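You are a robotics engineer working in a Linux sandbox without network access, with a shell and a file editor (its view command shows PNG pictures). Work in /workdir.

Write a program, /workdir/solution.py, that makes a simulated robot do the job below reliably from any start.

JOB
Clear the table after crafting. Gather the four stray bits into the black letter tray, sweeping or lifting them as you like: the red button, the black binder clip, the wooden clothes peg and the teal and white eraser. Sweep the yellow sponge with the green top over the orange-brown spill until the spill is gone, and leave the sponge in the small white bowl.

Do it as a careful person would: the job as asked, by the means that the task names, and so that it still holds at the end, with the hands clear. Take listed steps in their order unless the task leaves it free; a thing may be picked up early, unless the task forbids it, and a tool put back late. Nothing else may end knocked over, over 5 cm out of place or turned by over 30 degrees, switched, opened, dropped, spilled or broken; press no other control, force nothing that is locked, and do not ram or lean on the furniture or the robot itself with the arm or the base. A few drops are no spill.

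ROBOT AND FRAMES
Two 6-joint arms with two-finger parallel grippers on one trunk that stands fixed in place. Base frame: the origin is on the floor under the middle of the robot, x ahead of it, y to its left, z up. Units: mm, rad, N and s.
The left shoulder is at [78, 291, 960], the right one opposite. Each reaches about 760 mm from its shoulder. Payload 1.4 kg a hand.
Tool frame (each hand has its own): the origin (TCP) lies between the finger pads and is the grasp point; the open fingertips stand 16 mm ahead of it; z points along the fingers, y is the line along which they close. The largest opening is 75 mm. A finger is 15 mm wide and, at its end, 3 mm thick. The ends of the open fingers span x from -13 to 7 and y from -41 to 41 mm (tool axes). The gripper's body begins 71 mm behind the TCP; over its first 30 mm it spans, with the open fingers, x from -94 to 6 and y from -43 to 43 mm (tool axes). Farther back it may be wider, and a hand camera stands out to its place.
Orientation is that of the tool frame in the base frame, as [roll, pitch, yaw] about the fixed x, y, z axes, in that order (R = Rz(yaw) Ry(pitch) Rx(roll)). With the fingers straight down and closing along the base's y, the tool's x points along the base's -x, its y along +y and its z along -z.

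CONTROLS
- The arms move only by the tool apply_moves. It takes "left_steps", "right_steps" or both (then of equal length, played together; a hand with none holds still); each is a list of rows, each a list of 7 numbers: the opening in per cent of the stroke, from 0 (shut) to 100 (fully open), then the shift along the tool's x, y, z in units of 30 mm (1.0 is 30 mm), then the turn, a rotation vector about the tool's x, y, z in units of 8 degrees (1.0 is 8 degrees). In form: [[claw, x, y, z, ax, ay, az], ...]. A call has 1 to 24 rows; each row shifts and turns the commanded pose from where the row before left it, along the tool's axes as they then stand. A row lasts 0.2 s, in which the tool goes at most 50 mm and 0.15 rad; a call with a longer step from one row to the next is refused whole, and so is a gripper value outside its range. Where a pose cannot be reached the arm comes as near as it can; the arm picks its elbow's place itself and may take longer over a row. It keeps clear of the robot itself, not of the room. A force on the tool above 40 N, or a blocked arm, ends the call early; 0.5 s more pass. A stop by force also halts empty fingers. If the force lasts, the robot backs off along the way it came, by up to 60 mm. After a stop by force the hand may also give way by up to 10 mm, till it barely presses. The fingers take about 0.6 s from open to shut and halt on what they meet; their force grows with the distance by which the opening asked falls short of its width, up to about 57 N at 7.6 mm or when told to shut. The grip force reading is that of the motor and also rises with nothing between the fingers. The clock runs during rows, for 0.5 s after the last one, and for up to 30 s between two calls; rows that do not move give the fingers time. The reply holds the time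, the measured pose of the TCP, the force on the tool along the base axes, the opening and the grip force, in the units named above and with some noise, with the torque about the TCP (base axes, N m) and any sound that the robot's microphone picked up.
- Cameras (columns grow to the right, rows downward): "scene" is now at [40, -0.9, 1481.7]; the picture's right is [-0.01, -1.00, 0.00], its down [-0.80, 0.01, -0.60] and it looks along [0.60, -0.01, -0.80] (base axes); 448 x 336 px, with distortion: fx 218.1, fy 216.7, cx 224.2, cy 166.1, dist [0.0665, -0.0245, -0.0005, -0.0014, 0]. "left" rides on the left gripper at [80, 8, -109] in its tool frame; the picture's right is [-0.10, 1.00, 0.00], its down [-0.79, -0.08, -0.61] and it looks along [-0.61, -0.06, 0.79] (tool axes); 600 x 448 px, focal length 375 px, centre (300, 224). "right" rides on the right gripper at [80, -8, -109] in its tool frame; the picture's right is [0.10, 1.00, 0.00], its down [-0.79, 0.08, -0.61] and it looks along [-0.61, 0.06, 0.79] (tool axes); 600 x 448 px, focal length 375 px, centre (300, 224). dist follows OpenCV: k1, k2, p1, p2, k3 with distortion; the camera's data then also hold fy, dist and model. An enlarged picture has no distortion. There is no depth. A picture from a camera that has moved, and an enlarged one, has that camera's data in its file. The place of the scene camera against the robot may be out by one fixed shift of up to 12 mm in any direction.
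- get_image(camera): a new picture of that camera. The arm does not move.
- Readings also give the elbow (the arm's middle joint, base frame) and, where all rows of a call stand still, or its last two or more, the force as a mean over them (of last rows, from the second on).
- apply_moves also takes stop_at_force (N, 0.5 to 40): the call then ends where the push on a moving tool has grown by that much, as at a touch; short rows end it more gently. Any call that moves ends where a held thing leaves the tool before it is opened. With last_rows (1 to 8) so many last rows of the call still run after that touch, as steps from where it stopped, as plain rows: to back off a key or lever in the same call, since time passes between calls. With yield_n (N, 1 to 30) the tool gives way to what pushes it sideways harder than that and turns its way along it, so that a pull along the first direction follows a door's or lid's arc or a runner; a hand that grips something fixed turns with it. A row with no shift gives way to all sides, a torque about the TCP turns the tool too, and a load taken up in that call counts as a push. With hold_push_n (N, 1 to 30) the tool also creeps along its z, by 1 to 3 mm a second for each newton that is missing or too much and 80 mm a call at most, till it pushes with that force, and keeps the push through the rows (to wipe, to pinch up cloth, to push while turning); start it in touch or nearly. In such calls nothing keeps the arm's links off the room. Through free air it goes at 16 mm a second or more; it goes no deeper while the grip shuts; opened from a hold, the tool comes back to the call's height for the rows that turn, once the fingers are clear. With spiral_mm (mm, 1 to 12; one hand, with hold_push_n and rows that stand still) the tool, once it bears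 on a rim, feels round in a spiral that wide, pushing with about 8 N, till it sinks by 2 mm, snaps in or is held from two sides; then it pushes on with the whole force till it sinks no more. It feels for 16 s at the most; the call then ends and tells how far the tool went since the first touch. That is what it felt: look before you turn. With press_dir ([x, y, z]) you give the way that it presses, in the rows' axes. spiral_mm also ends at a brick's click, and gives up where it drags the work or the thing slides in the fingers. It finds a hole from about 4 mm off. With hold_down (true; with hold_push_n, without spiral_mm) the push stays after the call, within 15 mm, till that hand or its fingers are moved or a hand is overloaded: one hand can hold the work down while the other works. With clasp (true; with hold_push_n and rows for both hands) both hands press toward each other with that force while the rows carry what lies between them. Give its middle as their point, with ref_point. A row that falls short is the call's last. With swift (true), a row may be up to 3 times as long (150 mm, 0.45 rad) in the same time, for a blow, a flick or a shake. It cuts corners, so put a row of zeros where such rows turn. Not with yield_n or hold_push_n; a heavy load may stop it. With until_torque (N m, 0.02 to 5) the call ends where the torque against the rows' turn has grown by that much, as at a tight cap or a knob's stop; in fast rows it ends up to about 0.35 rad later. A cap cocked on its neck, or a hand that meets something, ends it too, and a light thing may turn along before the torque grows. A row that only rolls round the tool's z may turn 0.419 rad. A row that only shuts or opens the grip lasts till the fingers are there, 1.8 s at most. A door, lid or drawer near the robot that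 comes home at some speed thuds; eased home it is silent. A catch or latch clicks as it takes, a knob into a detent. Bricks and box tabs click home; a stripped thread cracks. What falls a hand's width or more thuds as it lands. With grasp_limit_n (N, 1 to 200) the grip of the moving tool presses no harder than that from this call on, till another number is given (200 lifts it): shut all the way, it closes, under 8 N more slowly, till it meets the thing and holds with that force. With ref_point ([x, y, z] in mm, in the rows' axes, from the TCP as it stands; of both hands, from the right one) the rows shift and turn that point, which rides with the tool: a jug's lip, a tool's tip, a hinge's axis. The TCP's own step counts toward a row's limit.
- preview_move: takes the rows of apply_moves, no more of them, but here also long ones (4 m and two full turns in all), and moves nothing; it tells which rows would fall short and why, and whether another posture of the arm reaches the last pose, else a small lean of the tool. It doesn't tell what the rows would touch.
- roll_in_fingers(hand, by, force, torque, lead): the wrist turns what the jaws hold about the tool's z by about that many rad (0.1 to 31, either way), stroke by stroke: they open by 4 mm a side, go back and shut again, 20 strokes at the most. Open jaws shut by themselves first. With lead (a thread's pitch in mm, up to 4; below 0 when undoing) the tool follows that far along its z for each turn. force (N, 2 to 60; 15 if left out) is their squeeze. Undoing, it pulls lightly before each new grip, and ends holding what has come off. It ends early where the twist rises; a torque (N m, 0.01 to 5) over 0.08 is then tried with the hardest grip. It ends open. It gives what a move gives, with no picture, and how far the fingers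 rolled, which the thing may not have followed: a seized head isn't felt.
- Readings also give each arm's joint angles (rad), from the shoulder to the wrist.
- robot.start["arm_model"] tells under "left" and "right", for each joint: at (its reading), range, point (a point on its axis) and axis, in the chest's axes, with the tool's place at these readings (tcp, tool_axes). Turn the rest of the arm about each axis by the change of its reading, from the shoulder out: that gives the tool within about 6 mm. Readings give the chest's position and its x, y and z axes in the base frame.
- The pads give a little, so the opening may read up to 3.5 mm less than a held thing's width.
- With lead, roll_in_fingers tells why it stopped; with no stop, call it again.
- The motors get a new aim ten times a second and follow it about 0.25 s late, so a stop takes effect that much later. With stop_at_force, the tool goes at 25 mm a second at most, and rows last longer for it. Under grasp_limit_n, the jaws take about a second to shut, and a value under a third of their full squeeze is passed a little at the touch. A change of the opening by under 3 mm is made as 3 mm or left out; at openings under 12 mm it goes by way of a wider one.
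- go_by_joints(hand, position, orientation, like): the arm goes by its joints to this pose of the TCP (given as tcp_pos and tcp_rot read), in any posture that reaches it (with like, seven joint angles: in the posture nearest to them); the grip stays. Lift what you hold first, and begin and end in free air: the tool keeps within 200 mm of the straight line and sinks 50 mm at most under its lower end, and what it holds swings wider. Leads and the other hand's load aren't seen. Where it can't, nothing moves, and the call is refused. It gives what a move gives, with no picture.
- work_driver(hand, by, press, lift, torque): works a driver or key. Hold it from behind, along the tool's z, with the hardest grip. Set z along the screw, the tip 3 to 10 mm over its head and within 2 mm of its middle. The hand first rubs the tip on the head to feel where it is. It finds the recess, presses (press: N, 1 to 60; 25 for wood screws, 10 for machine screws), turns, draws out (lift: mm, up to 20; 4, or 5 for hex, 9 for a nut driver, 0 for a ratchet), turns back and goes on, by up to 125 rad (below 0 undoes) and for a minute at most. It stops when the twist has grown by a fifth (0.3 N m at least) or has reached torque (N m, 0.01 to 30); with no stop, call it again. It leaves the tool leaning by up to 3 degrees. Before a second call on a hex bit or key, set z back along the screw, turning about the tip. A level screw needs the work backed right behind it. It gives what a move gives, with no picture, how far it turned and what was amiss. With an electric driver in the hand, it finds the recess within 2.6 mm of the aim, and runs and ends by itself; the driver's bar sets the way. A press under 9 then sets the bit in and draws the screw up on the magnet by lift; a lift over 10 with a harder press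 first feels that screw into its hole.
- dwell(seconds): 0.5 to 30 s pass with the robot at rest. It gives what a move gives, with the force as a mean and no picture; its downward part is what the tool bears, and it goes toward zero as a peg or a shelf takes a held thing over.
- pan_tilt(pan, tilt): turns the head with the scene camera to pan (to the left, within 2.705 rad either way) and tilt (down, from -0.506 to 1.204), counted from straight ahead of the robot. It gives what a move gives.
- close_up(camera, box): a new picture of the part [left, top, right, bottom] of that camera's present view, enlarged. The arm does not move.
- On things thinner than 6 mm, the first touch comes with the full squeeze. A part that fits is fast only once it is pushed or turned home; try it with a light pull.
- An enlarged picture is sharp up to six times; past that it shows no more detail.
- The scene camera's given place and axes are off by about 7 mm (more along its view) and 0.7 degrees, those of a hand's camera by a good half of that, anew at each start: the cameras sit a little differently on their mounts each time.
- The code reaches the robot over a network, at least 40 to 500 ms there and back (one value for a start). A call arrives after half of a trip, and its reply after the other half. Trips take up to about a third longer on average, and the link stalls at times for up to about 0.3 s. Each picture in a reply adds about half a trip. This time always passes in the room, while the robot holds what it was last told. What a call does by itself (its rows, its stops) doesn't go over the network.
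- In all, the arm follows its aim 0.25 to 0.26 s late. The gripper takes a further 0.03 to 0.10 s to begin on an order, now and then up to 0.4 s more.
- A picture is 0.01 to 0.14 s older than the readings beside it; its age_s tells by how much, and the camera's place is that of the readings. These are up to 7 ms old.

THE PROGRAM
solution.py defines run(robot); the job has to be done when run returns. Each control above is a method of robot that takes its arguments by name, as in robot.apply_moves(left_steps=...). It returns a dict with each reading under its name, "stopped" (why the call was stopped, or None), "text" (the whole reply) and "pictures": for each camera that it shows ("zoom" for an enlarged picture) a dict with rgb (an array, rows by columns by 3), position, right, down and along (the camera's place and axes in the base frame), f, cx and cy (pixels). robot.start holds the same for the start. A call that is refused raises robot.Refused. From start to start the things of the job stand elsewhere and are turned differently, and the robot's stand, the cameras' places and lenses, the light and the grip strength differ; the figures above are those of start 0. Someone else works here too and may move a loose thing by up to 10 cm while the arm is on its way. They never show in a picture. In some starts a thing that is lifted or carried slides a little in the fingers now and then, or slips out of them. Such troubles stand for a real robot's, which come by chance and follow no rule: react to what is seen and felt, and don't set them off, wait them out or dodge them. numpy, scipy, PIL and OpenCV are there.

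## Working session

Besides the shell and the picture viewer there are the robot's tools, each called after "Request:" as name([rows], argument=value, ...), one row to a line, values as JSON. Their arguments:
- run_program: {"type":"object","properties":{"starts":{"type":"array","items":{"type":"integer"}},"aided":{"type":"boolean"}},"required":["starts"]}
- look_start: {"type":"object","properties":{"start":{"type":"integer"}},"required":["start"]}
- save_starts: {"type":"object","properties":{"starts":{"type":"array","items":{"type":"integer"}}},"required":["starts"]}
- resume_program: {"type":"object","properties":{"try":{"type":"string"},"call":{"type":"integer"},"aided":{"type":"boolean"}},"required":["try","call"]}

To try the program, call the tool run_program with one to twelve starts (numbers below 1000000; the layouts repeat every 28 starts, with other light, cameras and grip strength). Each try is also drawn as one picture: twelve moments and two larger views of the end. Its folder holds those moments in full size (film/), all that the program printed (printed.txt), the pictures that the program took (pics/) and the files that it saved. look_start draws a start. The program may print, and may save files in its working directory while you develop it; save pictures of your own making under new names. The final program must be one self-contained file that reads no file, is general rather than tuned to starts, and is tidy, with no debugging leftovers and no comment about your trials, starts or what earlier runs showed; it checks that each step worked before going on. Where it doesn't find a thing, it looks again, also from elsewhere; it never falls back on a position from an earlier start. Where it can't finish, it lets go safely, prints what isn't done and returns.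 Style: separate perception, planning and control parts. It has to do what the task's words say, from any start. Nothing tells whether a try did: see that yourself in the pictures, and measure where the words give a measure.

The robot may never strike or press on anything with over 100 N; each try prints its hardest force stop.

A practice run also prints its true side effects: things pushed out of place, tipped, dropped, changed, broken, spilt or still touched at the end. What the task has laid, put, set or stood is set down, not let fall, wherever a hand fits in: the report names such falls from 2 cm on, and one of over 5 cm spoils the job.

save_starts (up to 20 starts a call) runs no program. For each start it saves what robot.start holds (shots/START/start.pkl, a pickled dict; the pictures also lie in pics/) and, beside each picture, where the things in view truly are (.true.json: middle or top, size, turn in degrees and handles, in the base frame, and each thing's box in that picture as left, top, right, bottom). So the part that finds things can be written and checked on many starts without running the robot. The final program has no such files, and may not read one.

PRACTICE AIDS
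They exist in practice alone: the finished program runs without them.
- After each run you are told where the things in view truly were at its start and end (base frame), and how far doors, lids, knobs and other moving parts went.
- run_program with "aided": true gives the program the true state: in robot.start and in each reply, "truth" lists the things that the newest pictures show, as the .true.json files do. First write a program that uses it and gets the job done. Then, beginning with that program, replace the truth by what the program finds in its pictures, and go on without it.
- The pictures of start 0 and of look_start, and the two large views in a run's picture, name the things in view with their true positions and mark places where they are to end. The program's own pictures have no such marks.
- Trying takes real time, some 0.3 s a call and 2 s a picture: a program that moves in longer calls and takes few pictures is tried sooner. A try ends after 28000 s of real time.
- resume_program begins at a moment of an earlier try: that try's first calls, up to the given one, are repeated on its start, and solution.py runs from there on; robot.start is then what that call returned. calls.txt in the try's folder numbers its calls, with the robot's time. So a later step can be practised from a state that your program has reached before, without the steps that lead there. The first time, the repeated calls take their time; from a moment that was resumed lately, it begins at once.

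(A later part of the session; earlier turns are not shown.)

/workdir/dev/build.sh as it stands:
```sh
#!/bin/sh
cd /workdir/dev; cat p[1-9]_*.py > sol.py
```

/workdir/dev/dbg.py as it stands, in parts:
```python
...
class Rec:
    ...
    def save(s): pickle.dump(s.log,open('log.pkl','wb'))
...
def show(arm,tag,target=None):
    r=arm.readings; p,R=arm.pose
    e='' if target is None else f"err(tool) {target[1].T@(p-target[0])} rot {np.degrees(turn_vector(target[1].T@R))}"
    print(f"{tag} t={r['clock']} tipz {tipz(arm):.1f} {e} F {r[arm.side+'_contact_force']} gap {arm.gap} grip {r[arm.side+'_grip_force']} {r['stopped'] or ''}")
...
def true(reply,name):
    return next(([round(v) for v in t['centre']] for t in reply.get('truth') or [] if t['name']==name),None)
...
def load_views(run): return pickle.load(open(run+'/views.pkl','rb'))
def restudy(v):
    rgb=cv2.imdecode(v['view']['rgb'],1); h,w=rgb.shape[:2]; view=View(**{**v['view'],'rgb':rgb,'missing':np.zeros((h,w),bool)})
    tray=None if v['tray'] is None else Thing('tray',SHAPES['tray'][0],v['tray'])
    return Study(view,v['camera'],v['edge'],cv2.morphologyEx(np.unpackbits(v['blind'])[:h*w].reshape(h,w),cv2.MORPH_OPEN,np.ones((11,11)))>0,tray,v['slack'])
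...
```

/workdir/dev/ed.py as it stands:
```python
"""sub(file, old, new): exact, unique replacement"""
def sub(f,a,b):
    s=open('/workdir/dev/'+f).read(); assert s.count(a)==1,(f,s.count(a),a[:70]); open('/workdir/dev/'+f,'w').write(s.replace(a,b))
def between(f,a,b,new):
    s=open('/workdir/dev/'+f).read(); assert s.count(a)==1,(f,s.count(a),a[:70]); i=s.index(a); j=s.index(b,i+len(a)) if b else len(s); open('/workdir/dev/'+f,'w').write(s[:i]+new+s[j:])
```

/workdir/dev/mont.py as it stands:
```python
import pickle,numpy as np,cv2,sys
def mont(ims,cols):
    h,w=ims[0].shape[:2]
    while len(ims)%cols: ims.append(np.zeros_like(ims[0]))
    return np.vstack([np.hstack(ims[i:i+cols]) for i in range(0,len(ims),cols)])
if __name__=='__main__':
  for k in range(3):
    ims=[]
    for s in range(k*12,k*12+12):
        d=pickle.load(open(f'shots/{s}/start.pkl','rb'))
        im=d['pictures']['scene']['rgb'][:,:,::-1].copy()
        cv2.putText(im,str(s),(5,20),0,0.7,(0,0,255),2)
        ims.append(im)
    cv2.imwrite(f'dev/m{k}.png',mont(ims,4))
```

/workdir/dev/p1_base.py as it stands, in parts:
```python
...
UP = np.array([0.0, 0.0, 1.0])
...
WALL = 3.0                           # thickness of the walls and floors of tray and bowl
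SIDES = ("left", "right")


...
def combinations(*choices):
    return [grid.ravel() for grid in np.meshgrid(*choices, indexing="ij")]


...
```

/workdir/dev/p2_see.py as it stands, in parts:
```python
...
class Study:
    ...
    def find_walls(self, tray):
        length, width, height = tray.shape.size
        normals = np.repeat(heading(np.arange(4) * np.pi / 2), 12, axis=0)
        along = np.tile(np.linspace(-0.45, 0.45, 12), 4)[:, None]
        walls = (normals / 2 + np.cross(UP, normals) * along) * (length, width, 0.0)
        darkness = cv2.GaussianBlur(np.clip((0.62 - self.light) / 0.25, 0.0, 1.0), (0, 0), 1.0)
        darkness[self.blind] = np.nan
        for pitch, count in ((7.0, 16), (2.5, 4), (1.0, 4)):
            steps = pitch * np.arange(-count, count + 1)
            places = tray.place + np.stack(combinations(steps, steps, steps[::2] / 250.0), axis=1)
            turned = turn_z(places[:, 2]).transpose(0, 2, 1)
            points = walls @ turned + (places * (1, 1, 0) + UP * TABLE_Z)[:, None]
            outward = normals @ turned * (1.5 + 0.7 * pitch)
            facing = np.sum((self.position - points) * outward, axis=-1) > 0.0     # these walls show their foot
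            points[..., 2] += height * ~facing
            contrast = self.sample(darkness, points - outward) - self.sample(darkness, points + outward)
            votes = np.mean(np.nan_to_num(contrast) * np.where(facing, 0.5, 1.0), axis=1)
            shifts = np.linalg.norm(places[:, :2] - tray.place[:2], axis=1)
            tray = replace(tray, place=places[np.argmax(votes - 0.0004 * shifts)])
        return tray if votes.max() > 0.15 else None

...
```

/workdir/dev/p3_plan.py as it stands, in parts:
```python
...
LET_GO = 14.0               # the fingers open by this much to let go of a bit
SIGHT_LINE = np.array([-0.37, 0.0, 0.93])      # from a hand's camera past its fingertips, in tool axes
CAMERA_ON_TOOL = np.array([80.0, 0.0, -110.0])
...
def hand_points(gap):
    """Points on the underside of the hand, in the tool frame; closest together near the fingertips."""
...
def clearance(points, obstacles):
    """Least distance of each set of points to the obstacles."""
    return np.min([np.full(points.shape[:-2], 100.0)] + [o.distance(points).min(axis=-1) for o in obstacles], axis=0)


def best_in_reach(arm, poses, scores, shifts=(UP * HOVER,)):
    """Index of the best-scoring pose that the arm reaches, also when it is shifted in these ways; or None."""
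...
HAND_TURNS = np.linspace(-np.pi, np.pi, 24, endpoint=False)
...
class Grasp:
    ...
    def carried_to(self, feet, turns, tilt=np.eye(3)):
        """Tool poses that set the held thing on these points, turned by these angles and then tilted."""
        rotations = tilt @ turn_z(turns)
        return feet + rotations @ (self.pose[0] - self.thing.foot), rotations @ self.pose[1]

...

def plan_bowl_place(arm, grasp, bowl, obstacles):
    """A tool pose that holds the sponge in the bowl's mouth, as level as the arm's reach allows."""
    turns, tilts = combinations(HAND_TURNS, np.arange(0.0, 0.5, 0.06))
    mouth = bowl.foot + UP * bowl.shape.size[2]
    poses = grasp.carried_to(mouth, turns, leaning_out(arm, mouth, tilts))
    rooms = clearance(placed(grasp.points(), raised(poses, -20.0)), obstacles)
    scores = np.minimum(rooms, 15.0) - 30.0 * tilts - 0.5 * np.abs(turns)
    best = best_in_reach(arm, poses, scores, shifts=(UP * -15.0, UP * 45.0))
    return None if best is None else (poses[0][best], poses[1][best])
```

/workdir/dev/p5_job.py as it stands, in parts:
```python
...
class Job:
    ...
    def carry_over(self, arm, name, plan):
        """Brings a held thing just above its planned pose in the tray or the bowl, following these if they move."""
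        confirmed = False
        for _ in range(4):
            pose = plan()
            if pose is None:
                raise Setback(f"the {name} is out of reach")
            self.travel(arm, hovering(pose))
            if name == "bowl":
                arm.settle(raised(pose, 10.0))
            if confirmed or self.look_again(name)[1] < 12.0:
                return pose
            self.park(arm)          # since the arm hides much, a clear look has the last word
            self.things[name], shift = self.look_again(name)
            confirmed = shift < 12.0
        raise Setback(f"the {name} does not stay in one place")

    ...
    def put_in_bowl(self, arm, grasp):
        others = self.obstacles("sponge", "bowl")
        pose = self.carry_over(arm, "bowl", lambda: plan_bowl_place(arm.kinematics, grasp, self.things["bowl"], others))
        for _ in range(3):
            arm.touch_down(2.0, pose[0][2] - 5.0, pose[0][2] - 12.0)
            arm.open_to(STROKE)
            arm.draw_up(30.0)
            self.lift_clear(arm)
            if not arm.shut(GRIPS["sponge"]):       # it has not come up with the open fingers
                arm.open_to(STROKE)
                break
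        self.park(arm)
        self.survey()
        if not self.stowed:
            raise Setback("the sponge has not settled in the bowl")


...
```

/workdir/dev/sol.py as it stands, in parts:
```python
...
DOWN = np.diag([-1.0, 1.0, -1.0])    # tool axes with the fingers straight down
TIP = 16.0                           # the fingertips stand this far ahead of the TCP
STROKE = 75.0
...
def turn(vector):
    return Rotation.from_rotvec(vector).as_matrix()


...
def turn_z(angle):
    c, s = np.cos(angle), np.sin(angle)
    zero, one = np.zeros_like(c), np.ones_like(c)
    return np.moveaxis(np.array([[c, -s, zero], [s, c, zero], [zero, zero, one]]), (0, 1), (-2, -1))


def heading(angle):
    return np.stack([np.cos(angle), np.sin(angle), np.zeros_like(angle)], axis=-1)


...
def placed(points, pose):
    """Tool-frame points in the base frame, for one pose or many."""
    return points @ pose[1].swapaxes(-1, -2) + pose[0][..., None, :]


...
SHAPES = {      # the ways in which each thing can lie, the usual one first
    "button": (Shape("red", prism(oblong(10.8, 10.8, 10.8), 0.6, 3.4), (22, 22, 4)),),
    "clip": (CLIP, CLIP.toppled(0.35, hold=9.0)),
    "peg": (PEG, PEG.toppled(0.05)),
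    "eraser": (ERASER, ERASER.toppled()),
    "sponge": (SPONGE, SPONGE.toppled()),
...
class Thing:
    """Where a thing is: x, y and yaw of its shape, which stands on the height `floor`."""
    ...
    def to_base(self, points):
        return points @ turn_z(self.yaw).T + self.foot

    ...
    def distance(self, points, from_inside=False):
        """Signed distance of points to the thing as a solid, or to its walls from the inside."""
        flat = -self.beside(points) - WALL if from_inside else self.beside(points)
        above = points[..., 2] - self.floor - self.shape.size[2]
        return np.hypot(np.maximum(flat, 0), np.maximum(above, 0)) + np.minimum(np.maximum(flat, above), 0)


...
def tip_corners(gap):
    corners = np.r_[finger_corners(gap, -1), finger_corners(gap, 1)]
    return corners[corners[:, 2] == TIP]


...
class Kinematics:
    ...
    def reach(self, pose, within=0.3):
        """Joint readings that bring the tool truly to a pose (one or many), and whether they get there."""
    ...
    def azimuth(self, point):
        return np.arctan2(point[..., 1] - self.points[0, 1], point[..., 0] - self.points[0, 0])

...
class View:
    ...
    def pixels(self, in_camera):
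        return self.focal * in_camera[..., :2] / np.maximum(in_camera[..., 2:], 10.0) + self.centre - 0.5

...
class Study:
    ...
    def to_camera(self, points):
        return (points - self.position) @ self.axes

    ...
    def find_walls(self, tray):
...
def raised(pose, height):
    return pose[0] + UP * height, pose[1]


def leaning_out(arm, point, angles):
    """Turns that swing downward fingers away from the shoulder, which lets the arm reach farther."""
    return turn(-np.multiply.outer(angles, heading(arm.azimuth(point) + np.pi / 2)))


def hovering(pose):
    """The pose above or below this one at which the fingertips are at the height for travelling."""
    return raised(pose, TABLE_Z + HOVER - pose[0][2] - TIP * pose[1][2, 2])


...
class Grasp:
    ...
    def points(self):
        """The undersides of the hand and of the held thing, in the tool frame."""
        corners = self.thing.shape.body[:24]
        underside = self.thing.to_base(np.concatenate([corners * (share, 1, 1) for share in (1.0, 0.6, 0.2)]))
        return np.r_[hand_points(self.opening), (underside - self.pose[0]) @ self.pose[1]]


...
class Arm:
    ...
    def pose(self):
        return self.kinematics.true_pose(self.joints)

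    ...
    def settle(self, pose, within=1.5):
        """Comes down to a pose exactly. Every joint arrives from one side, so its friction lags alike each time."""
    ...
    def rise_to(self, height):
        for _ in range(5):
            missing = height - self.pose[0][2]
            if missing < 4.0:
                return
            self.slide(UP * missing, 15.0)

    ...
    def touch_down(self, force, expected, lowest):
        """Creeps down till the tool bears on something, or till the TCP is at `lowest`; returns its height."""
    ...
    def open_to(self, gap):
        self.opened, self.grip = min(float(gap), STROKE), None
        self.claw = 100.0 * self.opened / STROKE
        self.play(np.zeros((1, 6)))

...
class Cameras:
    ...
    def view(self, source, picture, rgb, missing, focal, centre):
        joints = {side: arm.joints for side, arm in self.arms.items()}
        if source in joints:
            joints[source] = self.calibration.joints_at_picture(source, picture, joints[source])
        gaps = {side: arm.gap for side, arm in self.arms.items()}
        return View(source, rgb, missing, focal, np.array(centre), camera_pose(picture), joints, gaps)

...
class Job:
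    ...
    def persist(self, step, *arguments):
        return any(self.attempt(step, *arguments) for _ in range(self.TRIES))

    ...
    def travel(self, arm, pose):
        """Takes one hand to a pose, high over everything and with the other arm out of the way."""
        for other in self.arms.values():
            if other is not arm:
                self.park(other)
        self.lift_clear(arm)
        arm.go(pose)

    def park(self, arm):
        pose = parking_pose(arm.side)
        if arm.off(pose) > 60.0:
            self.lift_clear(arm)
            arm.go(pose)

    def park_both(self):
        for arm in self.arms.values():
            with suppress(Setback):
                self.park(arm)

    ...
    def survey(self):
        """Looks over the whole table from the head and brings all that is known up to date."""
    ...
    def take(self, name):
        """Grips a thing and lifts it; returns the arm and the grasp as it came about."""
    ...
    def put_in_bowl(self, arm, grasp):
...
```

```bash
cd /workdir/dev; python - <<'E'
from ed import *
sub('p2_see.py','''        walls = (normals / 2 + np.cross(UP, normals) * along) * (length, width, 0.0)
''','''        walls = (normals / 2 + np.cross(UP, normals) * along) * (length, width, 0.0)
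        brims = np.where((normals[:, 0] < -0.5) & (np.abs(walls[:, 1]) < TRAY_MOUTH / 2), TRAY_LIP, height)
''')
sub('p2_see.py','''        for pitch, count in ((7.0, 16), (2.5, 4), (1.0, 4)):
            steps = pitch * np.arange(-count, count + 1)
            places = tray.place + np.stack(combinations(steps, steps, steps[::2] / 250.0), axis=1)
''','''        for pitch, count, flips in ((7.0, 16, (0.0, np.pi)), (2.5, 4, 0.0), (1.0, 4, 0.0)):
            steps = pitch * np.arange(-count, count + 1)
            moves = np.stack(combinations(steps, steps, np.add.outer(flips, steps[::2] / 250.0).ravel()), axis=1)
            places = tray.place + moves
''')
sub('p2_see.py','''            points[..., 2] += height * ~facing
''','''            points[..., 2] += brims * ~facing
''')
sub('p2_see.py','''            shifts = np.linalg.norm(places[:, :2] - tray.place[:2], axis=1)
            tray = replace(tray, place=places[np.argmax(votes - 0.0004 * shifts)])
''','''            tray = replace(tray, place=places[np.argmax(votes - 0.0004 * np.linalg.norm(moves * (1, 1, 15), axis=1))])
''')
sub('p1_base.py','''SIDES = ("left", "right")
''','''TRAY_MOUTH, TRAY_LIP = 154.0, 10.0   # one end of the tray is cut out this wide, down to this height
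SIDES = ("left", "right")
''')
E
sh build.sh; time python t_tray2.py 032 027 2>&1 | tail -30
```

```text
032_start0 -90.0 8 median [-1.3  2.5 -0.1] none 0 off []
032_start14 -90.0 10 median [2.8 1.  0.2] none 0 off []
032_start15 98.0 12 median [-2.4 -6.2 -0.1] none 4 off [(87, 0, 6, -5), (87, 1, 7, -5), (161, 0, 8, -5), (161, 1, -82, -16)]
032_start16 -100.0 8 median [12.2  0.   0.8] none 0 off []
032_start17 85.0 8 median [ 7.7 -9.5 -0.6] none 0 off []
032_start2 95.0 8 median [10.1 -5.9 -0.7] none 0 off []
032_start21 85.0 8 median [-0.5 -5.3 -0.9] none 0 off []
032_start22 -86.0 8 median [ 9.2  0.  -0.7] none 0 off []
032_start25 77.0 10 median [ 5.5 -1.4  0.6] none 0 off [(85, 1, -72, 16)]
032_start26 -91.0 12 median [ 6.5 -1.2 -0.1] none 0 off [(296, 0, -25, -1), (296, 1, -3, -1)]
027_start10 -89.0 8 median [-6.  -4.3 -0.6] none 0 off []
027_start12 -90.0 8 median [-6.8 -1.5  0. ] none 0 off []
027_start18 -90.0 8 median [-4. -5.  0.] none 0 off []
027_start19 97.0 8 median [ 6.2 -1.9 -0.3] none 0 off []
027_start20 -90.0 8 median [ 3.8 -3.5  0.7] none 0 off []
027_start23 80.0 10 median [8.  2.5 0.1] none 0 off []
027_start24 -90.0 12 median [-2.6 -3.5 -0.1] none 0 off []
027_start25 76.0 14 median [ 4.6 -4.5 -0.1] none 0 off []
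027_start26 -91.0 12 median [ 5.6 -0.9 -0. ] none 0 off [(295, 0, -47, 0), (295, 1, -29, 0)]
027_start27 -86.0 12 median [ 5.5 -2.6 -1.1] none 0 off []
027_start7 89.0 8 median [-1.5  5.5  0.4] none 0 off []
027_start9 97.0 10 median [ 6.   0.  -0.3] none 0 off []
real	0m53.265s
user	0m47.106s
sys	0m6.266s
```

```bash
cd /workdir/dev; cat > t_tray3.py <<'E'
from dbg import *
from mont import mont
ims=[]
for spec in sys.argv[1:]:
    r,ks=spec.split(':'); V=load_views('../runs/'+r)
    for k in map(int,ks.split(',')):
        v=V[k]; st=restudy(v); t=next(t for t in v['truth'] if t['name']=='letter tray')
        tr=Thing('tray',SHAPES['tray'][0],np.r_[t['centre'][:2],np.radians(t['yaw']+90)])
        f=st.find_walls(tr); im=st.view.rgb.copy(); im[st.blind]=(im[st.blind]*0.7+np.array([60,0,0])).astype(np.uint8)
        for x,c in ((tr,(0,255,0)),(f,(255,0,0))):
            if x: cv2.polylines(im,[cv2.convexHull(np.round(st.view.pixels(st.to_camera(x.to_base(x.shape.coloured)))).astype(np.int32))],True,c,1)
        print(r,k,f and f.place-tr.place, im.shape)
        ims.append(cv2.resize(im,(420,336)))
cv2.imwrite('v.png',mont(ims,3)[...,::-1])
E
python t_tray3.py 032_start15:87,124,161,194,196 032_start25:85
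```

```text
032_start15 87 [ 6.5 -5.5  0. ] (333, 448, 3)
032_start15 124 None (333, 448, 3)
032_start15 161 [ 8.5 -5.5  0. ] (333, 448, 3)
032_start15 194 None (333, 448, 3)
032_start15 196 [-2.5 -7.   0. ] (333, 448, 3)
032_start25 85 [ 7.  -0.5  0. ] (333, 448, 3)
```

View /workdir/dev/v.png

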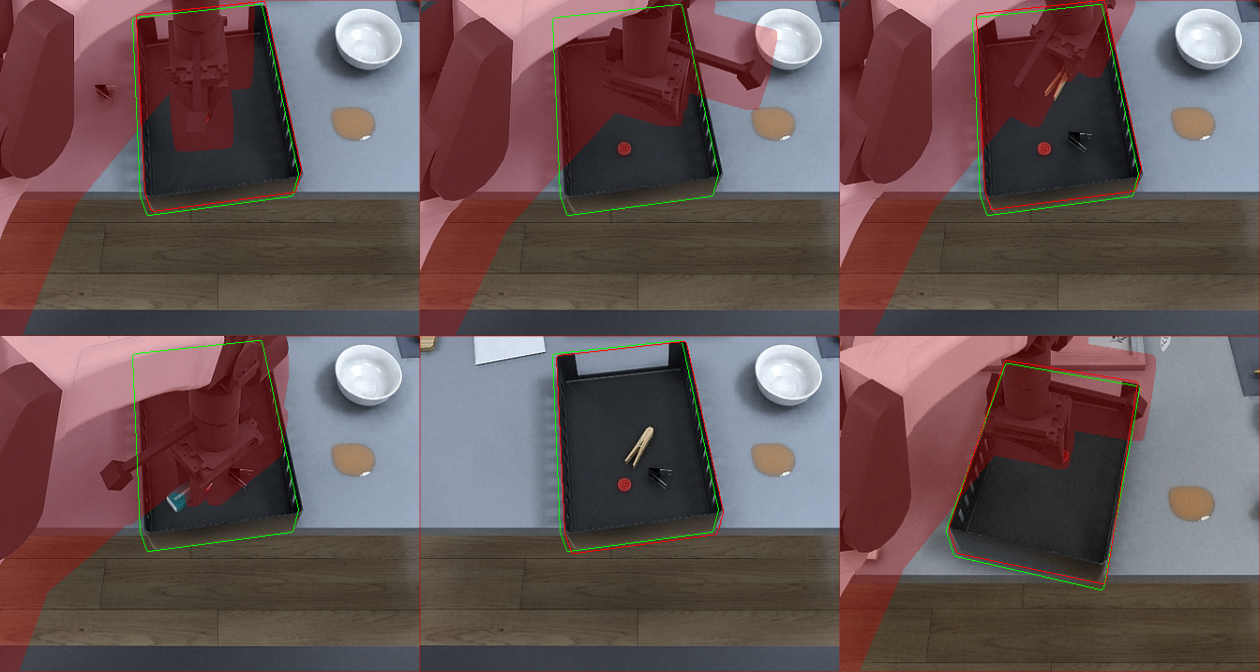

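```bash
cd /workdir/dev; python - <<'E'
import cv2,numpy as np
from mont import mont
ims=[]
for s in (0,2,14,15,16,17,21,22,25,26):
    im=cv2.imread(f'../runs/032_start{s}/film.png')[720:850,330:640]
    im=cv2.resize(im,None,fx=2,fy=2,interpolation=cv2.INTER_CUBIC); cv2.putText(im,str(s),(4,20),0,0.7,(0,0,255),2); ims.append(im)
cv2.imwrite('v.png',mont(ims,2))
E
python - <<'E'
import json,glob
for f in sorted(glob.glob('/workdir/shots/15/pics/*scene*true.json'))+sorted(glob.glob('/workdir/shots/0/pics/*scene*true.json')):
    d=json.load(open(f)); print(f); 
    for t in (d if isinstance(d,list) else d.get('things',d)):
        if 'sponge' in str(t) or 'bowl' in str(t): print(t)
E
```

```text
/workdir/shots/15/pics/000_scene.true.json
{'name': 'sponge', 'centre': [438.0, -433.0, 776.0], 'corners': [[474.0, -473.0, 763.0], [461.0, -384.0, 763.0], [402.0, -393.0, 777.0], [415.0, -482.0, 789.0]], 'top_z': 792.0, 'box': [315, 126, 344, 145]}
{'name': 'small bowl', 'centre': [582.0, -237.0, 783.0], 'size': [110.0, 107.0, 46.0], 'yaw': -70.0, 'tilt': 0, 'foot_top_z': [760.0, 806.0]}
/workdir/shots/0/pics/000_scene.true.json
{'name': 'sponge', 'centre': [433.0, -357.0, 776.0], 'corners': [[483.0, -378.0, 763.0], [433.0, -303.0, 763.0], [383.0, -337.0, 763.0], [433.0, -411.0, 777.0]], 'top_z': 792.0, 'box': [305, 179, 339, 207]}
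{'name': 'small bowl', 'centre': [569.0, -405.0, 783.0], 'size': [110.0, 107.0, 46.0], 'yaw': 102.0, 'tilt': 0, 'foot_top_z': [760.0, 806.0], 'box': [311, 156, 336, 172]}
```

View /workdir/dev/v.png

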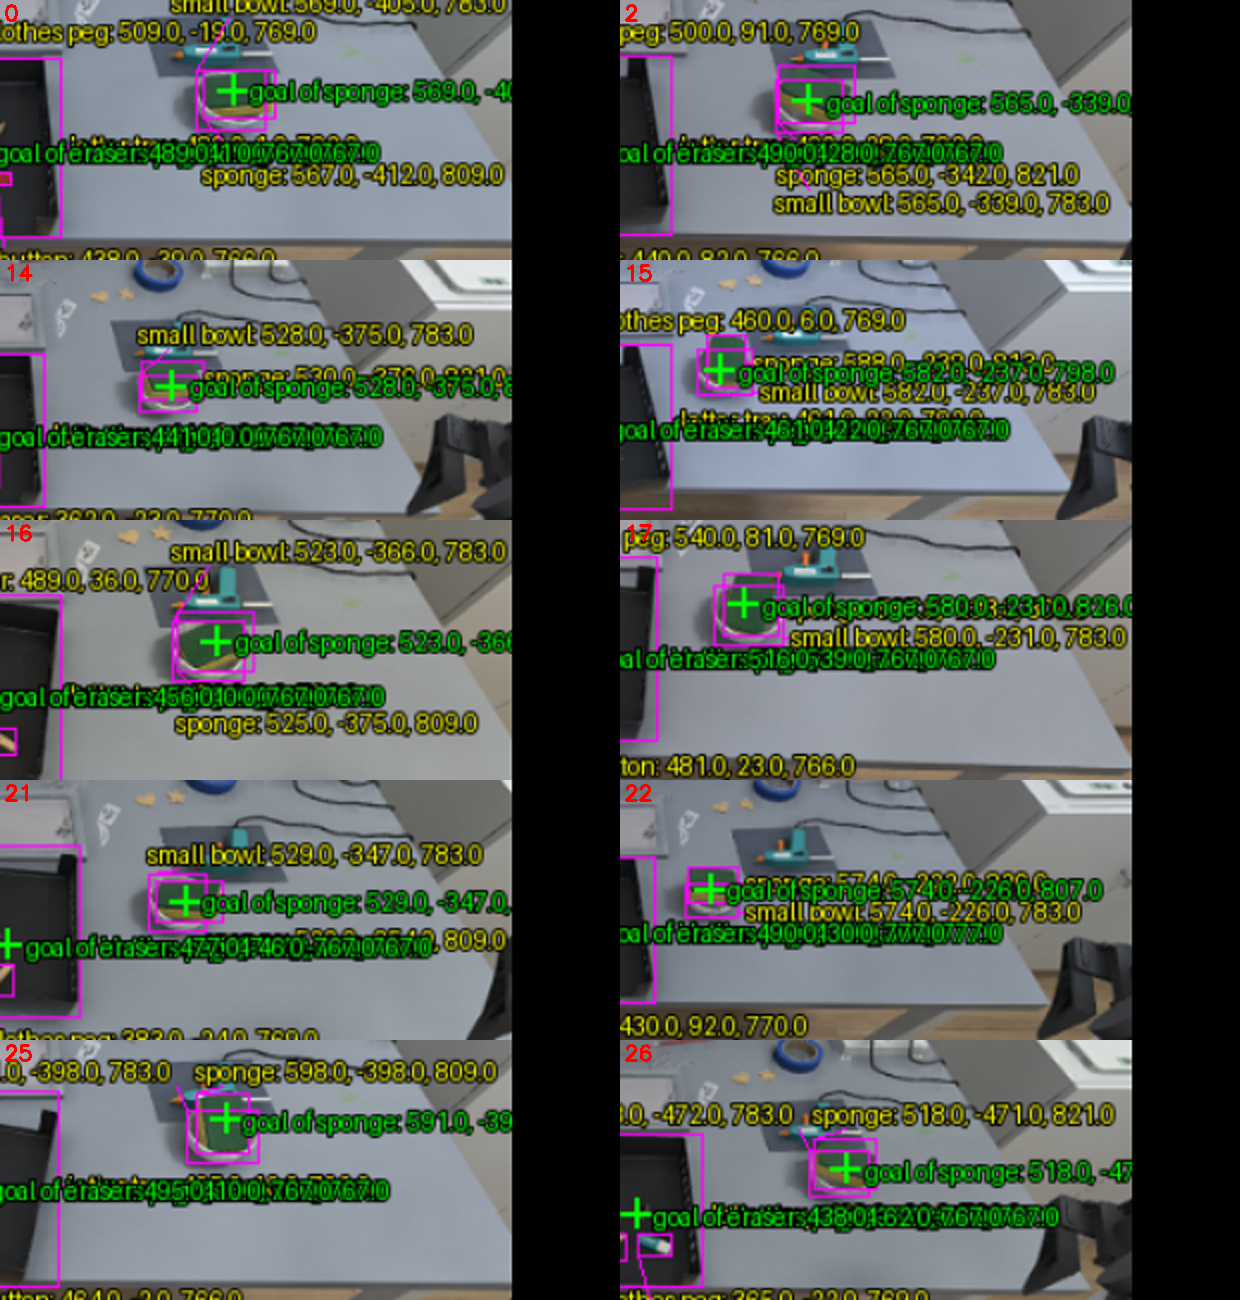

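Request:
look_start(start=15)

```text
clock: 0.0
left_tcp_pos: [255.6, 466.9, 1014.6]
left_tcp_rot: [3.131, -0.002, -3.138]
left_contact_force: [0.2, 1.5, 0.5]
left_torque: [-0.01, -0.02, 0.0]
left_finger_gap: 75.0
left_grip_force: 0.1
left_joint angles: [-0.604, 0.079, 0.0, 1.607, 1.45, 1.58, -0.6]
left_elbow: [92.7, 322.9, 1222.9]
right_tcp_pos: [302.2, -140.4, 1016.4]
right_tcp_rot: [3.136, 0.002, -3.14]
right_contact_force: [-0.4, -0.9, 0.0]
right_torque: [-0.01, 0.02, -0.03]
right_finger_gap: 75.0
right_grip_force: 0.0
right_joint angles: [0.508, 0.222, 0.0, 1.435, 1.484, 1.567, 0.504]
right_elbow: [128.1, -261.9, 1218.0]
chest position: [-0.0, -0.1, 959.9]
chest axes: [[1.0, -0.0002, 0.0], [0.0002, 1.0, 0.0], [0.0, 0.0, 1.0]]
head pan, tilt: [0.012, 1.194]
pictures: runs/033_start15/pics/000_scene.png, runs/033_start15/pics/000_right.png, runs/033_start15/pics/000_left.png
```

View /workdir/start0/pics/000_scene.png

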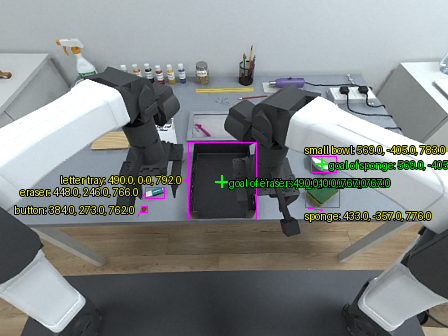

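```bash
cd /workdir/dev; python - <<'E'
import cv2,numpy as np
a=cv2.resize(cv2.imread('../runs/033_start15/pics/000_scene.png'),(600,448)); b=cv2.imread('../runs/033_start15/pics/000_right.png'); c=cv2.imread('../start0/pics/000_right.png')
cv2.imwrite('v.png',np.concatenate([np.concatenate([a,b],1),np.concatenate([c,c*0],1)],0))
E
cat ../runs/033_start15/pics/000_scene.json | head -c 1500
```

```text
{"position": [17.8, 0.7, 1461.8], "right": [0.0113, -0.9999, 0.0], "down": [-0.9294, -0.0105, -0.3688], "along": [0.3688, 0.0042, -0.9295], "f": 178.4, "cx": 224.2, "cy": 166.1, "fy": 177.3, "dist": [0.0665, -0.0245, -0.0005, -0.0014, 0], "model": "radial", "age_s": 0.101}
```

View /workdir/dev/v.png

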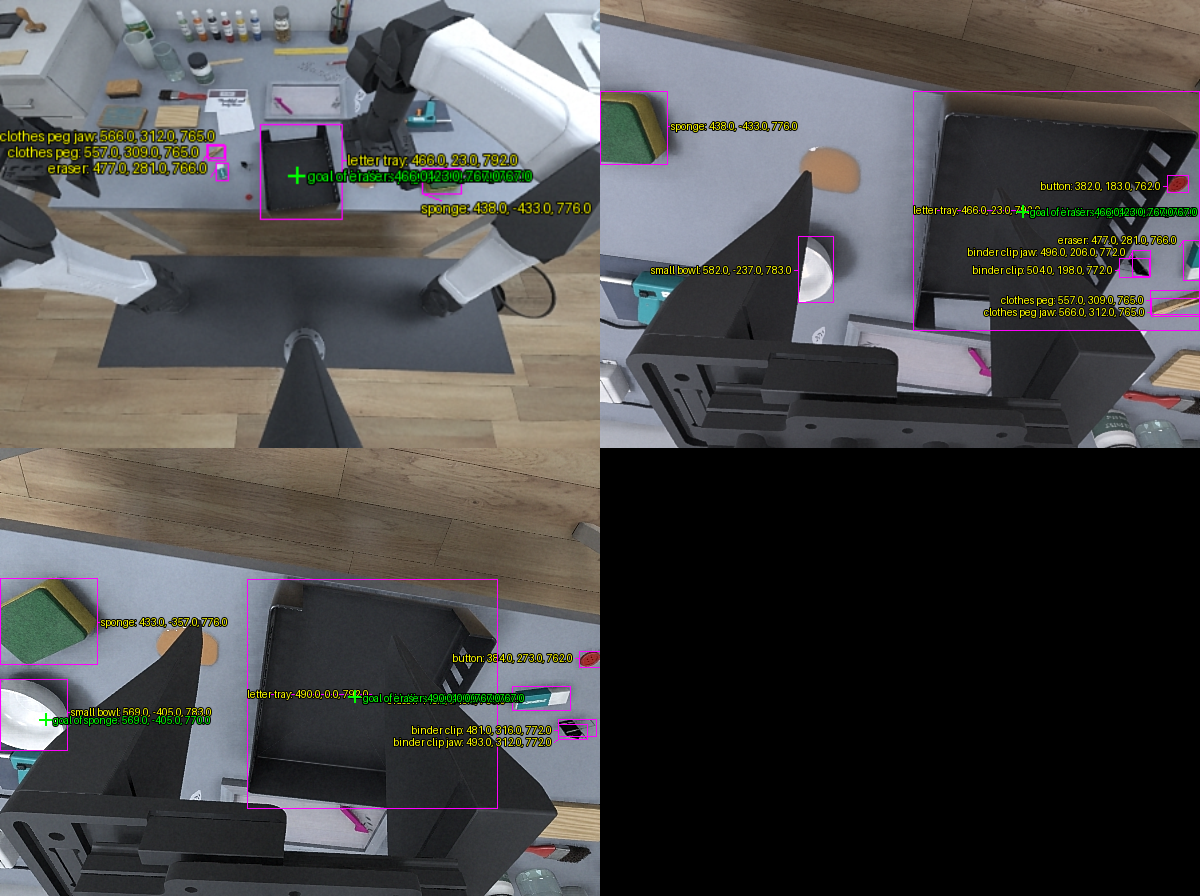

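```bash
cd /workdir
cat dev/x_shove.py; cat > dev/x_bowl.py <<'E'
from dbg import *
def tell(job,rec,tag):
    r=rec.get_image(camera='scene'); T={t['name']:t for t in r['truth']}
    r=rec.get_image(camera='right'); T.update({t['name']:t for t in r['truth']})
    s,b=T.get('sponge'),T.get('small bowl')
    print(tag,'sponge',s and s['centre'],s and s['top_z'],'bowl',b and (b['centre'],b['tilt']))
def prep(rec):
    job=Job(rec); job.park_both(); arm=job.arms['right']; job.persist(job.calibrate,arm); job.calibration.settled=True; job.survey()
    job.stain=np.zeros((0,3)); return job,arm
def press(robot):
    rec=Rec(robot)
    try:
        job,arm=prep(rec)
        arm,grasp=job.take('sponge'); print('call',len(rec.log)-1)
        job.put_in_bowl(arm,grasp); tell(job,rec,'released'); print('call',len(rec.log)-1)
        bowl=job.things['bowl']; top=bowl.foot+UP*78
        for lean in np.arange(0,0.6,0.05):
            R=leaning_out(arm.kinematics,top,lean)@turn_z(arm.kinematics.azimuth(top)+1.2)@DOWN; pose=(top-TIP*R[:,2],R)
            if arm.kinematics.reach(raised(pose,40))[1] and arm.kinematics.reach(raised(pose,-40))[1]: break
        print('lean',lean)
        job.travel(arm,hovering(pose)); arm.open_to(14)
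        for F in (2,5,8,12,16,22):
            arm.settle(raised(pose,8)); z=arm.touch_down(F,pose[0][2]-10,pose[0][2]-50); show(arm,f'F={F}'); print('    off',(arm.pose[0]-pose[0])[:2]); tell(job,rec,'   pressed')
            arm.rise_to(pose[0][2]+25); rec.dwell(seconds=5); tell(job,rec,'   after')
        job.park(arm); rec.dwell(seconds=20); tell(job,rec,'end')
    finally: rec.save()
E
cat > solution.py <<'E'
import sys; sys.path.insert(0,'/workdir/dev'); import x_bowl
def run(robot): x_bowl.press(robot)
E
```

```text
"""the robot itself plays the colleague: puts the tray or the bowl onto the spill, then does the sponge's part"""
from dbg import *
def shove_test(robot,name,dist):
    def do(self):
        self.park_both()
        for arm in self.arms.values(): self.persist(self.calibrate,arm)
        self.calibration.settled=True; self.survey()
        t=self.things[name]; sol.print('before',t.place,'gap',t.beside(self.spill).min())
        self.shove(name,-t.way_from(self.spill.mean(axis=0)),dist(t.beside(self.spill).min())); self.shoved[name]*=0
        t=self.things[name]; sol.print('moved',t.place,'gap',t.beside(self.spill).min())
        old=self.wipe
        def wipe(*a):
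            t=self.things[name]; sol.print('wiping',t.place,'gap',t.beside(self.spill).min(),self.shoved); old(*a)
        self.wipe=wipe
        for _ in range(2):
            if not (self.wiped and self.stowed): self.persist(self.use_sponge)
        for n in self.shoved: self.persist(self.shove_back,n)
        sol.print('end',self.things[name].place)
        self.gathered=dict.fromkeys(BITS)
    Job.do=do
    full(robot)
```

Request:
run_program(starts=[14,21], aided=true)

```text
start 14: the program ran to its end; ended at 291 s after 178 calls; force stops 0; side effects: none; picture: runs/034_start14/film.png
truly, at the start (base frame, mm): button middle [426.0, 199.0, 762.0], turned 35.0 degrees; letter tray middle [440.0, 0.0, 792.0], turned -90.0 degrees; binder clip middle [329.0, 147.0, 772.0], turned -154.0 degrees; clothes peg middle [519.0, 331.0, 765.0], turned 42.0 degrees; eraser middle [384.0, 285.0, 766.0], turned -6.0 degrees; sponge middle [341.0, -324.0, 776.0]; small bowl middle [528.0, -375.0, 783.0], turned 76.0 degrees; clothes peg jaw middle [517.0, 340.0, 765.0], turned to -0.0 degrees (shut 0.0, open 22.0); binder clip jaw middle [329.0, 135.0, 772.0], turned to -0.0 degrees (shut 0.0, open 40.0)
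truly, at the end (base frame, mm): button middle [426.0, 199.0, 762.0], turned 35.0 degrees; letter tray middle [440.0, 0.0, 792.0], turned -90.0 degrees; binder clip middle [329.0, 147.0, 772.0], turned -154.0 degrees; clothes peg middle [519.0, 331.0, 765.0], turned 42.0 degrees; eraser middle [384.0, 285.0, 766.0], turned -6.0 degrees; sponge middle [518.0, -366.0, 809.0]; small bowl middle [529.0, -375.0, 783.0], turned 77.0 degrees; clothes peg jaw middle [517.0, 340.0, 765.0], turned to -0.0 degrees (shut 0.0, open 22.0)
truly, parts that move: clothes peg jaw turns from 0 (shut) to 22 (open) degrees: -0 at the start, -0 to -0 on the way, -0 at the end; binder clip jaw turns from 0 (shut) to 40 (open) degrees: -0 at the start, -0 to -0 on the way, -0 at the end; glue gun switch slides from 0 (shut) to 8 (open) mm: 0 at the start, 0 to 0 on the way, 0 at the end; loaded glue stick slides from 0 (shut) to 50 (open) mm: 0 at the start, 0 to 0 on the way, 0 at the end; glue gun trigger slides from 0 (shut) to 12 (open) mm: -0 at the start, -0 to -0 on the way, -0 at the end
call 50
released sponge [526.0, -368.0, 810.0] 841.0 bowl ([528.0, -375.0, 783.0], 0)
call 74
lean 0.0
F=2 t=136.0 tipz 52.8  F [-0.9, 0.0, 3.9] gap 14.0 grip 0.1 
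    off [1.8 0.3]
   pressed sponge [527.0, -368.0, 803.0] 838.0 bowl ([528.0, -375.0, 783.0], 0)
   after sponge [525.0, -368.0, 809.0] 841.0 bowl ([528.0, -375.0, 783.0], 0)
F=5 t=158.3 tipz 46.9  F [0.2, -0.4, 5.5] gap 14.0 grip 0.2 
    off [3.4 0.3]
   pressed sponge [527.0, -367.0, 800.0] 836.0 bowl ([528.0, -375.0, 783.0], 0)
   after sponge [525.0, -367.0, 809.0] 842.0 bowl ([528.0, -375.0, 783.0], 0)
F=8 t=186.1 tipz 36.9  F [-0.2, 0.0, 8.7] gap 14.0 grip 0.0 
    off [ 4.6 -0.9]
   pressed sponge [526.0, -367.0, 795.0] 833.0 bowl ([528.0, -375.0, 783.0], 0)
   after sponge [523.0, -365.0, 809.0] 843.0 bowl ([528.0, -375.0, 783.0], 0)
F=12 t=208.7 tipz 29.6  F [-0.6, 0.1, 11.1] gap 14.0 grip 0.1 
    off [ 5.2 -1.8]
   pressed sponge [526.0, -367.0, 792.0] 829.0 bowl ([528.0, -375.0, 783.0], 0)
   after sponge [522.0, -365.0, 809.0] 844.0 bowl ([528.0, -375.0, 783.0], 0)
F=16 t=231.9 tipz 25.1  F [-2.3, 0.0, 14.2] gap 13.7 grip 0.2 
    off [ 6.8 -3.4]
   pressed sponge [525.0, -368.0, 792.0] 830.0 bowl ([528.0, -375.0, 783.0], 0)
   after sponge [519.0, -365.0, 809.0] 845.0 bowl ([528.0, -375.0, 783.0], 0)
F=22 t=256.0 tipz 24.9  F [-4.3, 0.4, 14.8] gap 13.7 grip 0.0 
    off [ 6.9 -3.5]
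   pressed sponge [523.0, -368.0, 793.0] 833.0 bowl ([529.0, -375.0, 783.0], 0)
   after sponge [518.0, -366.0, 809.0] 846.0 bowl ([529.0, -375.0, 783.0], 0)
end sponge [518.0, -366.0, 809.0] 846.0 bowl ([529.0, -375.0, 783.0], 0)

start 21: the program ran to its end; ended at 292 s after 181 calls; force stops 0; side effects: none; picture: runs/034_start21/film.png
truly, at the start (base frame, mm): button middle [446.0, 195.0, 762.0], turned 56.0 degrees; letter tray middle [478.0, -46.0, 792.0], turned 85.0 degrees; binder clip middle [398.0, 261.0, 772.0], turned -89.0 degrees; clothes peg middle [401.0, 157.0, 765.0], turned 5.0 degrees; eraser middle [325.0, 198.0, 766.0], turned -159.0 degrees; sponge middle [392.0, -431.0, 776.0]; small bowl middle [529.0, -347.0, 783.0], turned 14.0 degrees; binder clip jaw middle [409.0, 255.0, 772.0], turned to -0.0 degrees (shut 0.0, open 40.0); clothes peg jaw middle [405.0, 165.0, 765.0], turned to -0.0 degrees (shut 0.0, open 22.0)
truly, at the end (base frame, mm): button middle [446.0, 195.0, 762.0], turned 56.0 degrees; letter tray middle [478.0, -46.0, 792.0], turned 85.0 degrees; binder clip middle [398.0, 261.0, 772.0], turned -89.0 degrees; clothes peg middle [401.0, 157.0, 765.0], turned 5.0 degrees; eraser middle [325.0, 198.0, 766.0], turned -159.0 degrees; sponge middle [541.0, -329.0, 810.0]; small bowl middle [533.0, -345.0, 783.0], turned 16.0 degrees; binder clip jaw middle [409.0, 255.0, 772.0], turned to -0.0 degrees (shut 0.0, open 40.0)
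truly, parts that move: binder clip jaw turns from 0 (shut) to 40 (open) degrees: -0 at the start, -0 to -0 on the way, -0 at the end; clothes peg jaw turns from 0 (shut) to 22 (open) degrees: -0 at the start, -0 to -0 on the way, -0 at the end; glue gun switch slides from 0 (shut) to 8 (open) mm: 0 at the start, 0 to 0 on the way, 0 at the end; glue gun trigger slides from 0 (shut) to 12 (open) mm: -0 at the start, -0 to -0 on the way, -0 at the end; loaded glue stick slides from 0 (shut) to 50 (open) mm: 0 at the start, 0 to 0 on the way, 0 at the end
call 52
released sponge [535.0, -336.0, 809.0] 845.0 bowl ([529.0, -347.0, 783.0], 0)
call 76
lean 0.0
F=2 t=139.8 tipz 49.4  F [-0.3, -0.3, 4.1] gap 13.5 grip 0.2 
    off [ 2.4 -0.3]
   pressed sponge [536.0, -335.0, 803.0] 841.0 bowl ([529.0, -347.0, 783.0], 0)
   after sponge [536.0, -335.0, 809.0] 846.0 bowl ([529.0, -347.0, 783.0], 0)
F=5 t=162.3 tipz 45.3  F [1.0, 0.2, 5.2] gap 13.5 grip 0.0 
    off [ 2.  -0.8]
   pressed sponge [539.0, -335.0, 801.0] 839.0 bowl ([529.0, -347.0, 783.0], 0)
   after sponge [537.0, -333.0, 810.0] 848.0 bowl ([529.0, -347.0, 783.0], 0)
F=8 t=187.7 tipz 37.8  F [2.3, -0.6, 10.0] gap 13.5 grip 0.0 
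    off [ 2.4 -0.2]
   pressed sponge [538.0, -331.0, 798.0] 833.0 bowl ([530.0, -345.0, 785.0], 4)
   after sponge [537.0, -333.0, 810.0] 853.0 bowl ([529.0, -347.0, 783.0], 0)
F=12 t=216.2 tipz 32.8  F [-1.1, -0.8, 12.7] gap 13.5 grip 0.0 
    off [11.9 -3.1]
   pressed sponge [549.0, -337.0, 795.0] 831.0 bowl ([534.0, -346.0, 787.0], 9)
   after sponge [538.0, -332.0, 810.0] 850.0 bowl ([530.0, -347.0, 783.0], 0)
F=16 t=237.9 tipz 29.6  F [-3.3, 0.0, 13.9] gap 13.5 grip 0.1 
    off [ 8.6 -2.3]
   pressed sponge [547.0, -333.0, 795.0] 831.0 bowl ([533.0, -345.0, 786.0], 8)
   after sponge [540.0, -331.0, 810.0] 851.0 bowl ([531.0, -348.0, 783.0], 0)
F=22 t=256.9 tipz 26.9  F [-1.2, 0.3, 16.2] gap 13.2 grip 0.0 
    off [15.6 -1.5]
   pressed sponge [554.0, -330.0, 794.0] 829.0 bowl ([538.0, -345.0, 789.0], 15)
   after sponge [541.0, -329.0, 810.0] 851.0 bowl ([533.0, -345.0, 783.0], 0)
end sponge [541.0, -329.0, 810.0] 851.0 bowl ([533.0, -345.0, 783.0], 0)
```

```bash
cd /workdir/dev; python - <<'E'
from ed import *
s=open('p3_plan.py').read(); i=s.index('def plan_bowl_place')
s=s[:i]+'''def plan_bowl_place(arm, grasp, bowl, obstacles):
    """A tool pose that beds the sponge in the bowl, or None. Being too long to lie flat, it goes in aslant."""
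    turns, ends, leans = combinations(HAND_TURNS, (0.0, np.pi), np.arange(0.0, 0.4, 0.06))
    to_high_end = heading(grasp.thing.yaw + turns + ends)
    tilts = leaning_out(arm, bowl.foot, leans) @ turn(SPONGE_SLANT * np.cross(to_high_end, UP))
    poses = grasp.carried_to(bowl.foot + to_high_end * SPONGE_BED[0] + UP * SPONGE_BED[1], turns, tilts)
    points = placed(hand_points(STROKE), raised(poses, -5.0))
    rooms = np.minimum(clearance(points, obstacles), bowl.distance(points, from_inside=True).min(axis=1))
    scores = 2.0 * np.minimum(rooms, 8.0) - 40.0 * leans - 0.5 * np.abs(turns) - 10.0 * poses[1][:, 2, 2]
    best = best_in_reach(arm, poses, scores, shifts=(UP * -8.0, UP * 60.0))
    return None if best is None else (poses[0][best], poses[1][best])
'''
s=s.replace('''SIGHT_LINE = ''','''SPONGE_SLANT = 0.38         # of the sponge at rest in the bowl
SPONGE_BED = (14.0, 34.0)   # the middle of its underside then lies this far from the bowl's axis, and this high
SIGHT_LINE = ''',1)
open('p3_plan.py','w').write(s)
sub('p5_job.py','''            if name == "bowl":
                arm.settle(raised(pose, 10.0))
''','''            if name == "bowl":
                arm.settle(raised(pose, 35.0))
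''')
sub('p5_job.py','''            arm.touch_down(2.0, pose[0][2] - 5.0, pose[0][2] - 12.0)
''','''            arm.touch_down(2.0, pose[0][2], pose[0][2] - 6.0)
''')
E
sh build.sh; cat >> x_bowl.py <<'E'
def place(robot):
    rec=Rec(robot)
    try:
        job,arm=prep(rec)
        arm,grasp=job.take('sponge'); print('call',len(rec.log)-1)
        old=sol.plan_bowl_place
        def plan(k,g,b,o):
            p=old(k,g,b,o); pts=placed(hand_points(STROKE),p); print('plan tipz',round(placed(tip_corners(48),p)[:,2].min()-760,1),'hand z',p[1][:,2].round(2).tolist(),'room',b.distance(pts,from_inside=True).min().round(1)); job.p=p; return p
        sol.plan_bowl_place=plan
        td=arm.touch_down
        def touch(*a):
            z=td(*a); print('touch',round(z-job.p[0][2],1),(arm.pose[0]-job.p[0])[:2]); tell(job,rec,'   held'); return z
        arm.touch_down=touch
        job.put_in_bowl(arm,grasp); tell(job,rec,'released')
    finally: rec.save()
E
cd ..; sed -i 's/x_bowl.press/x_bowl.place/' solution.py
```

```text
(no output)
```

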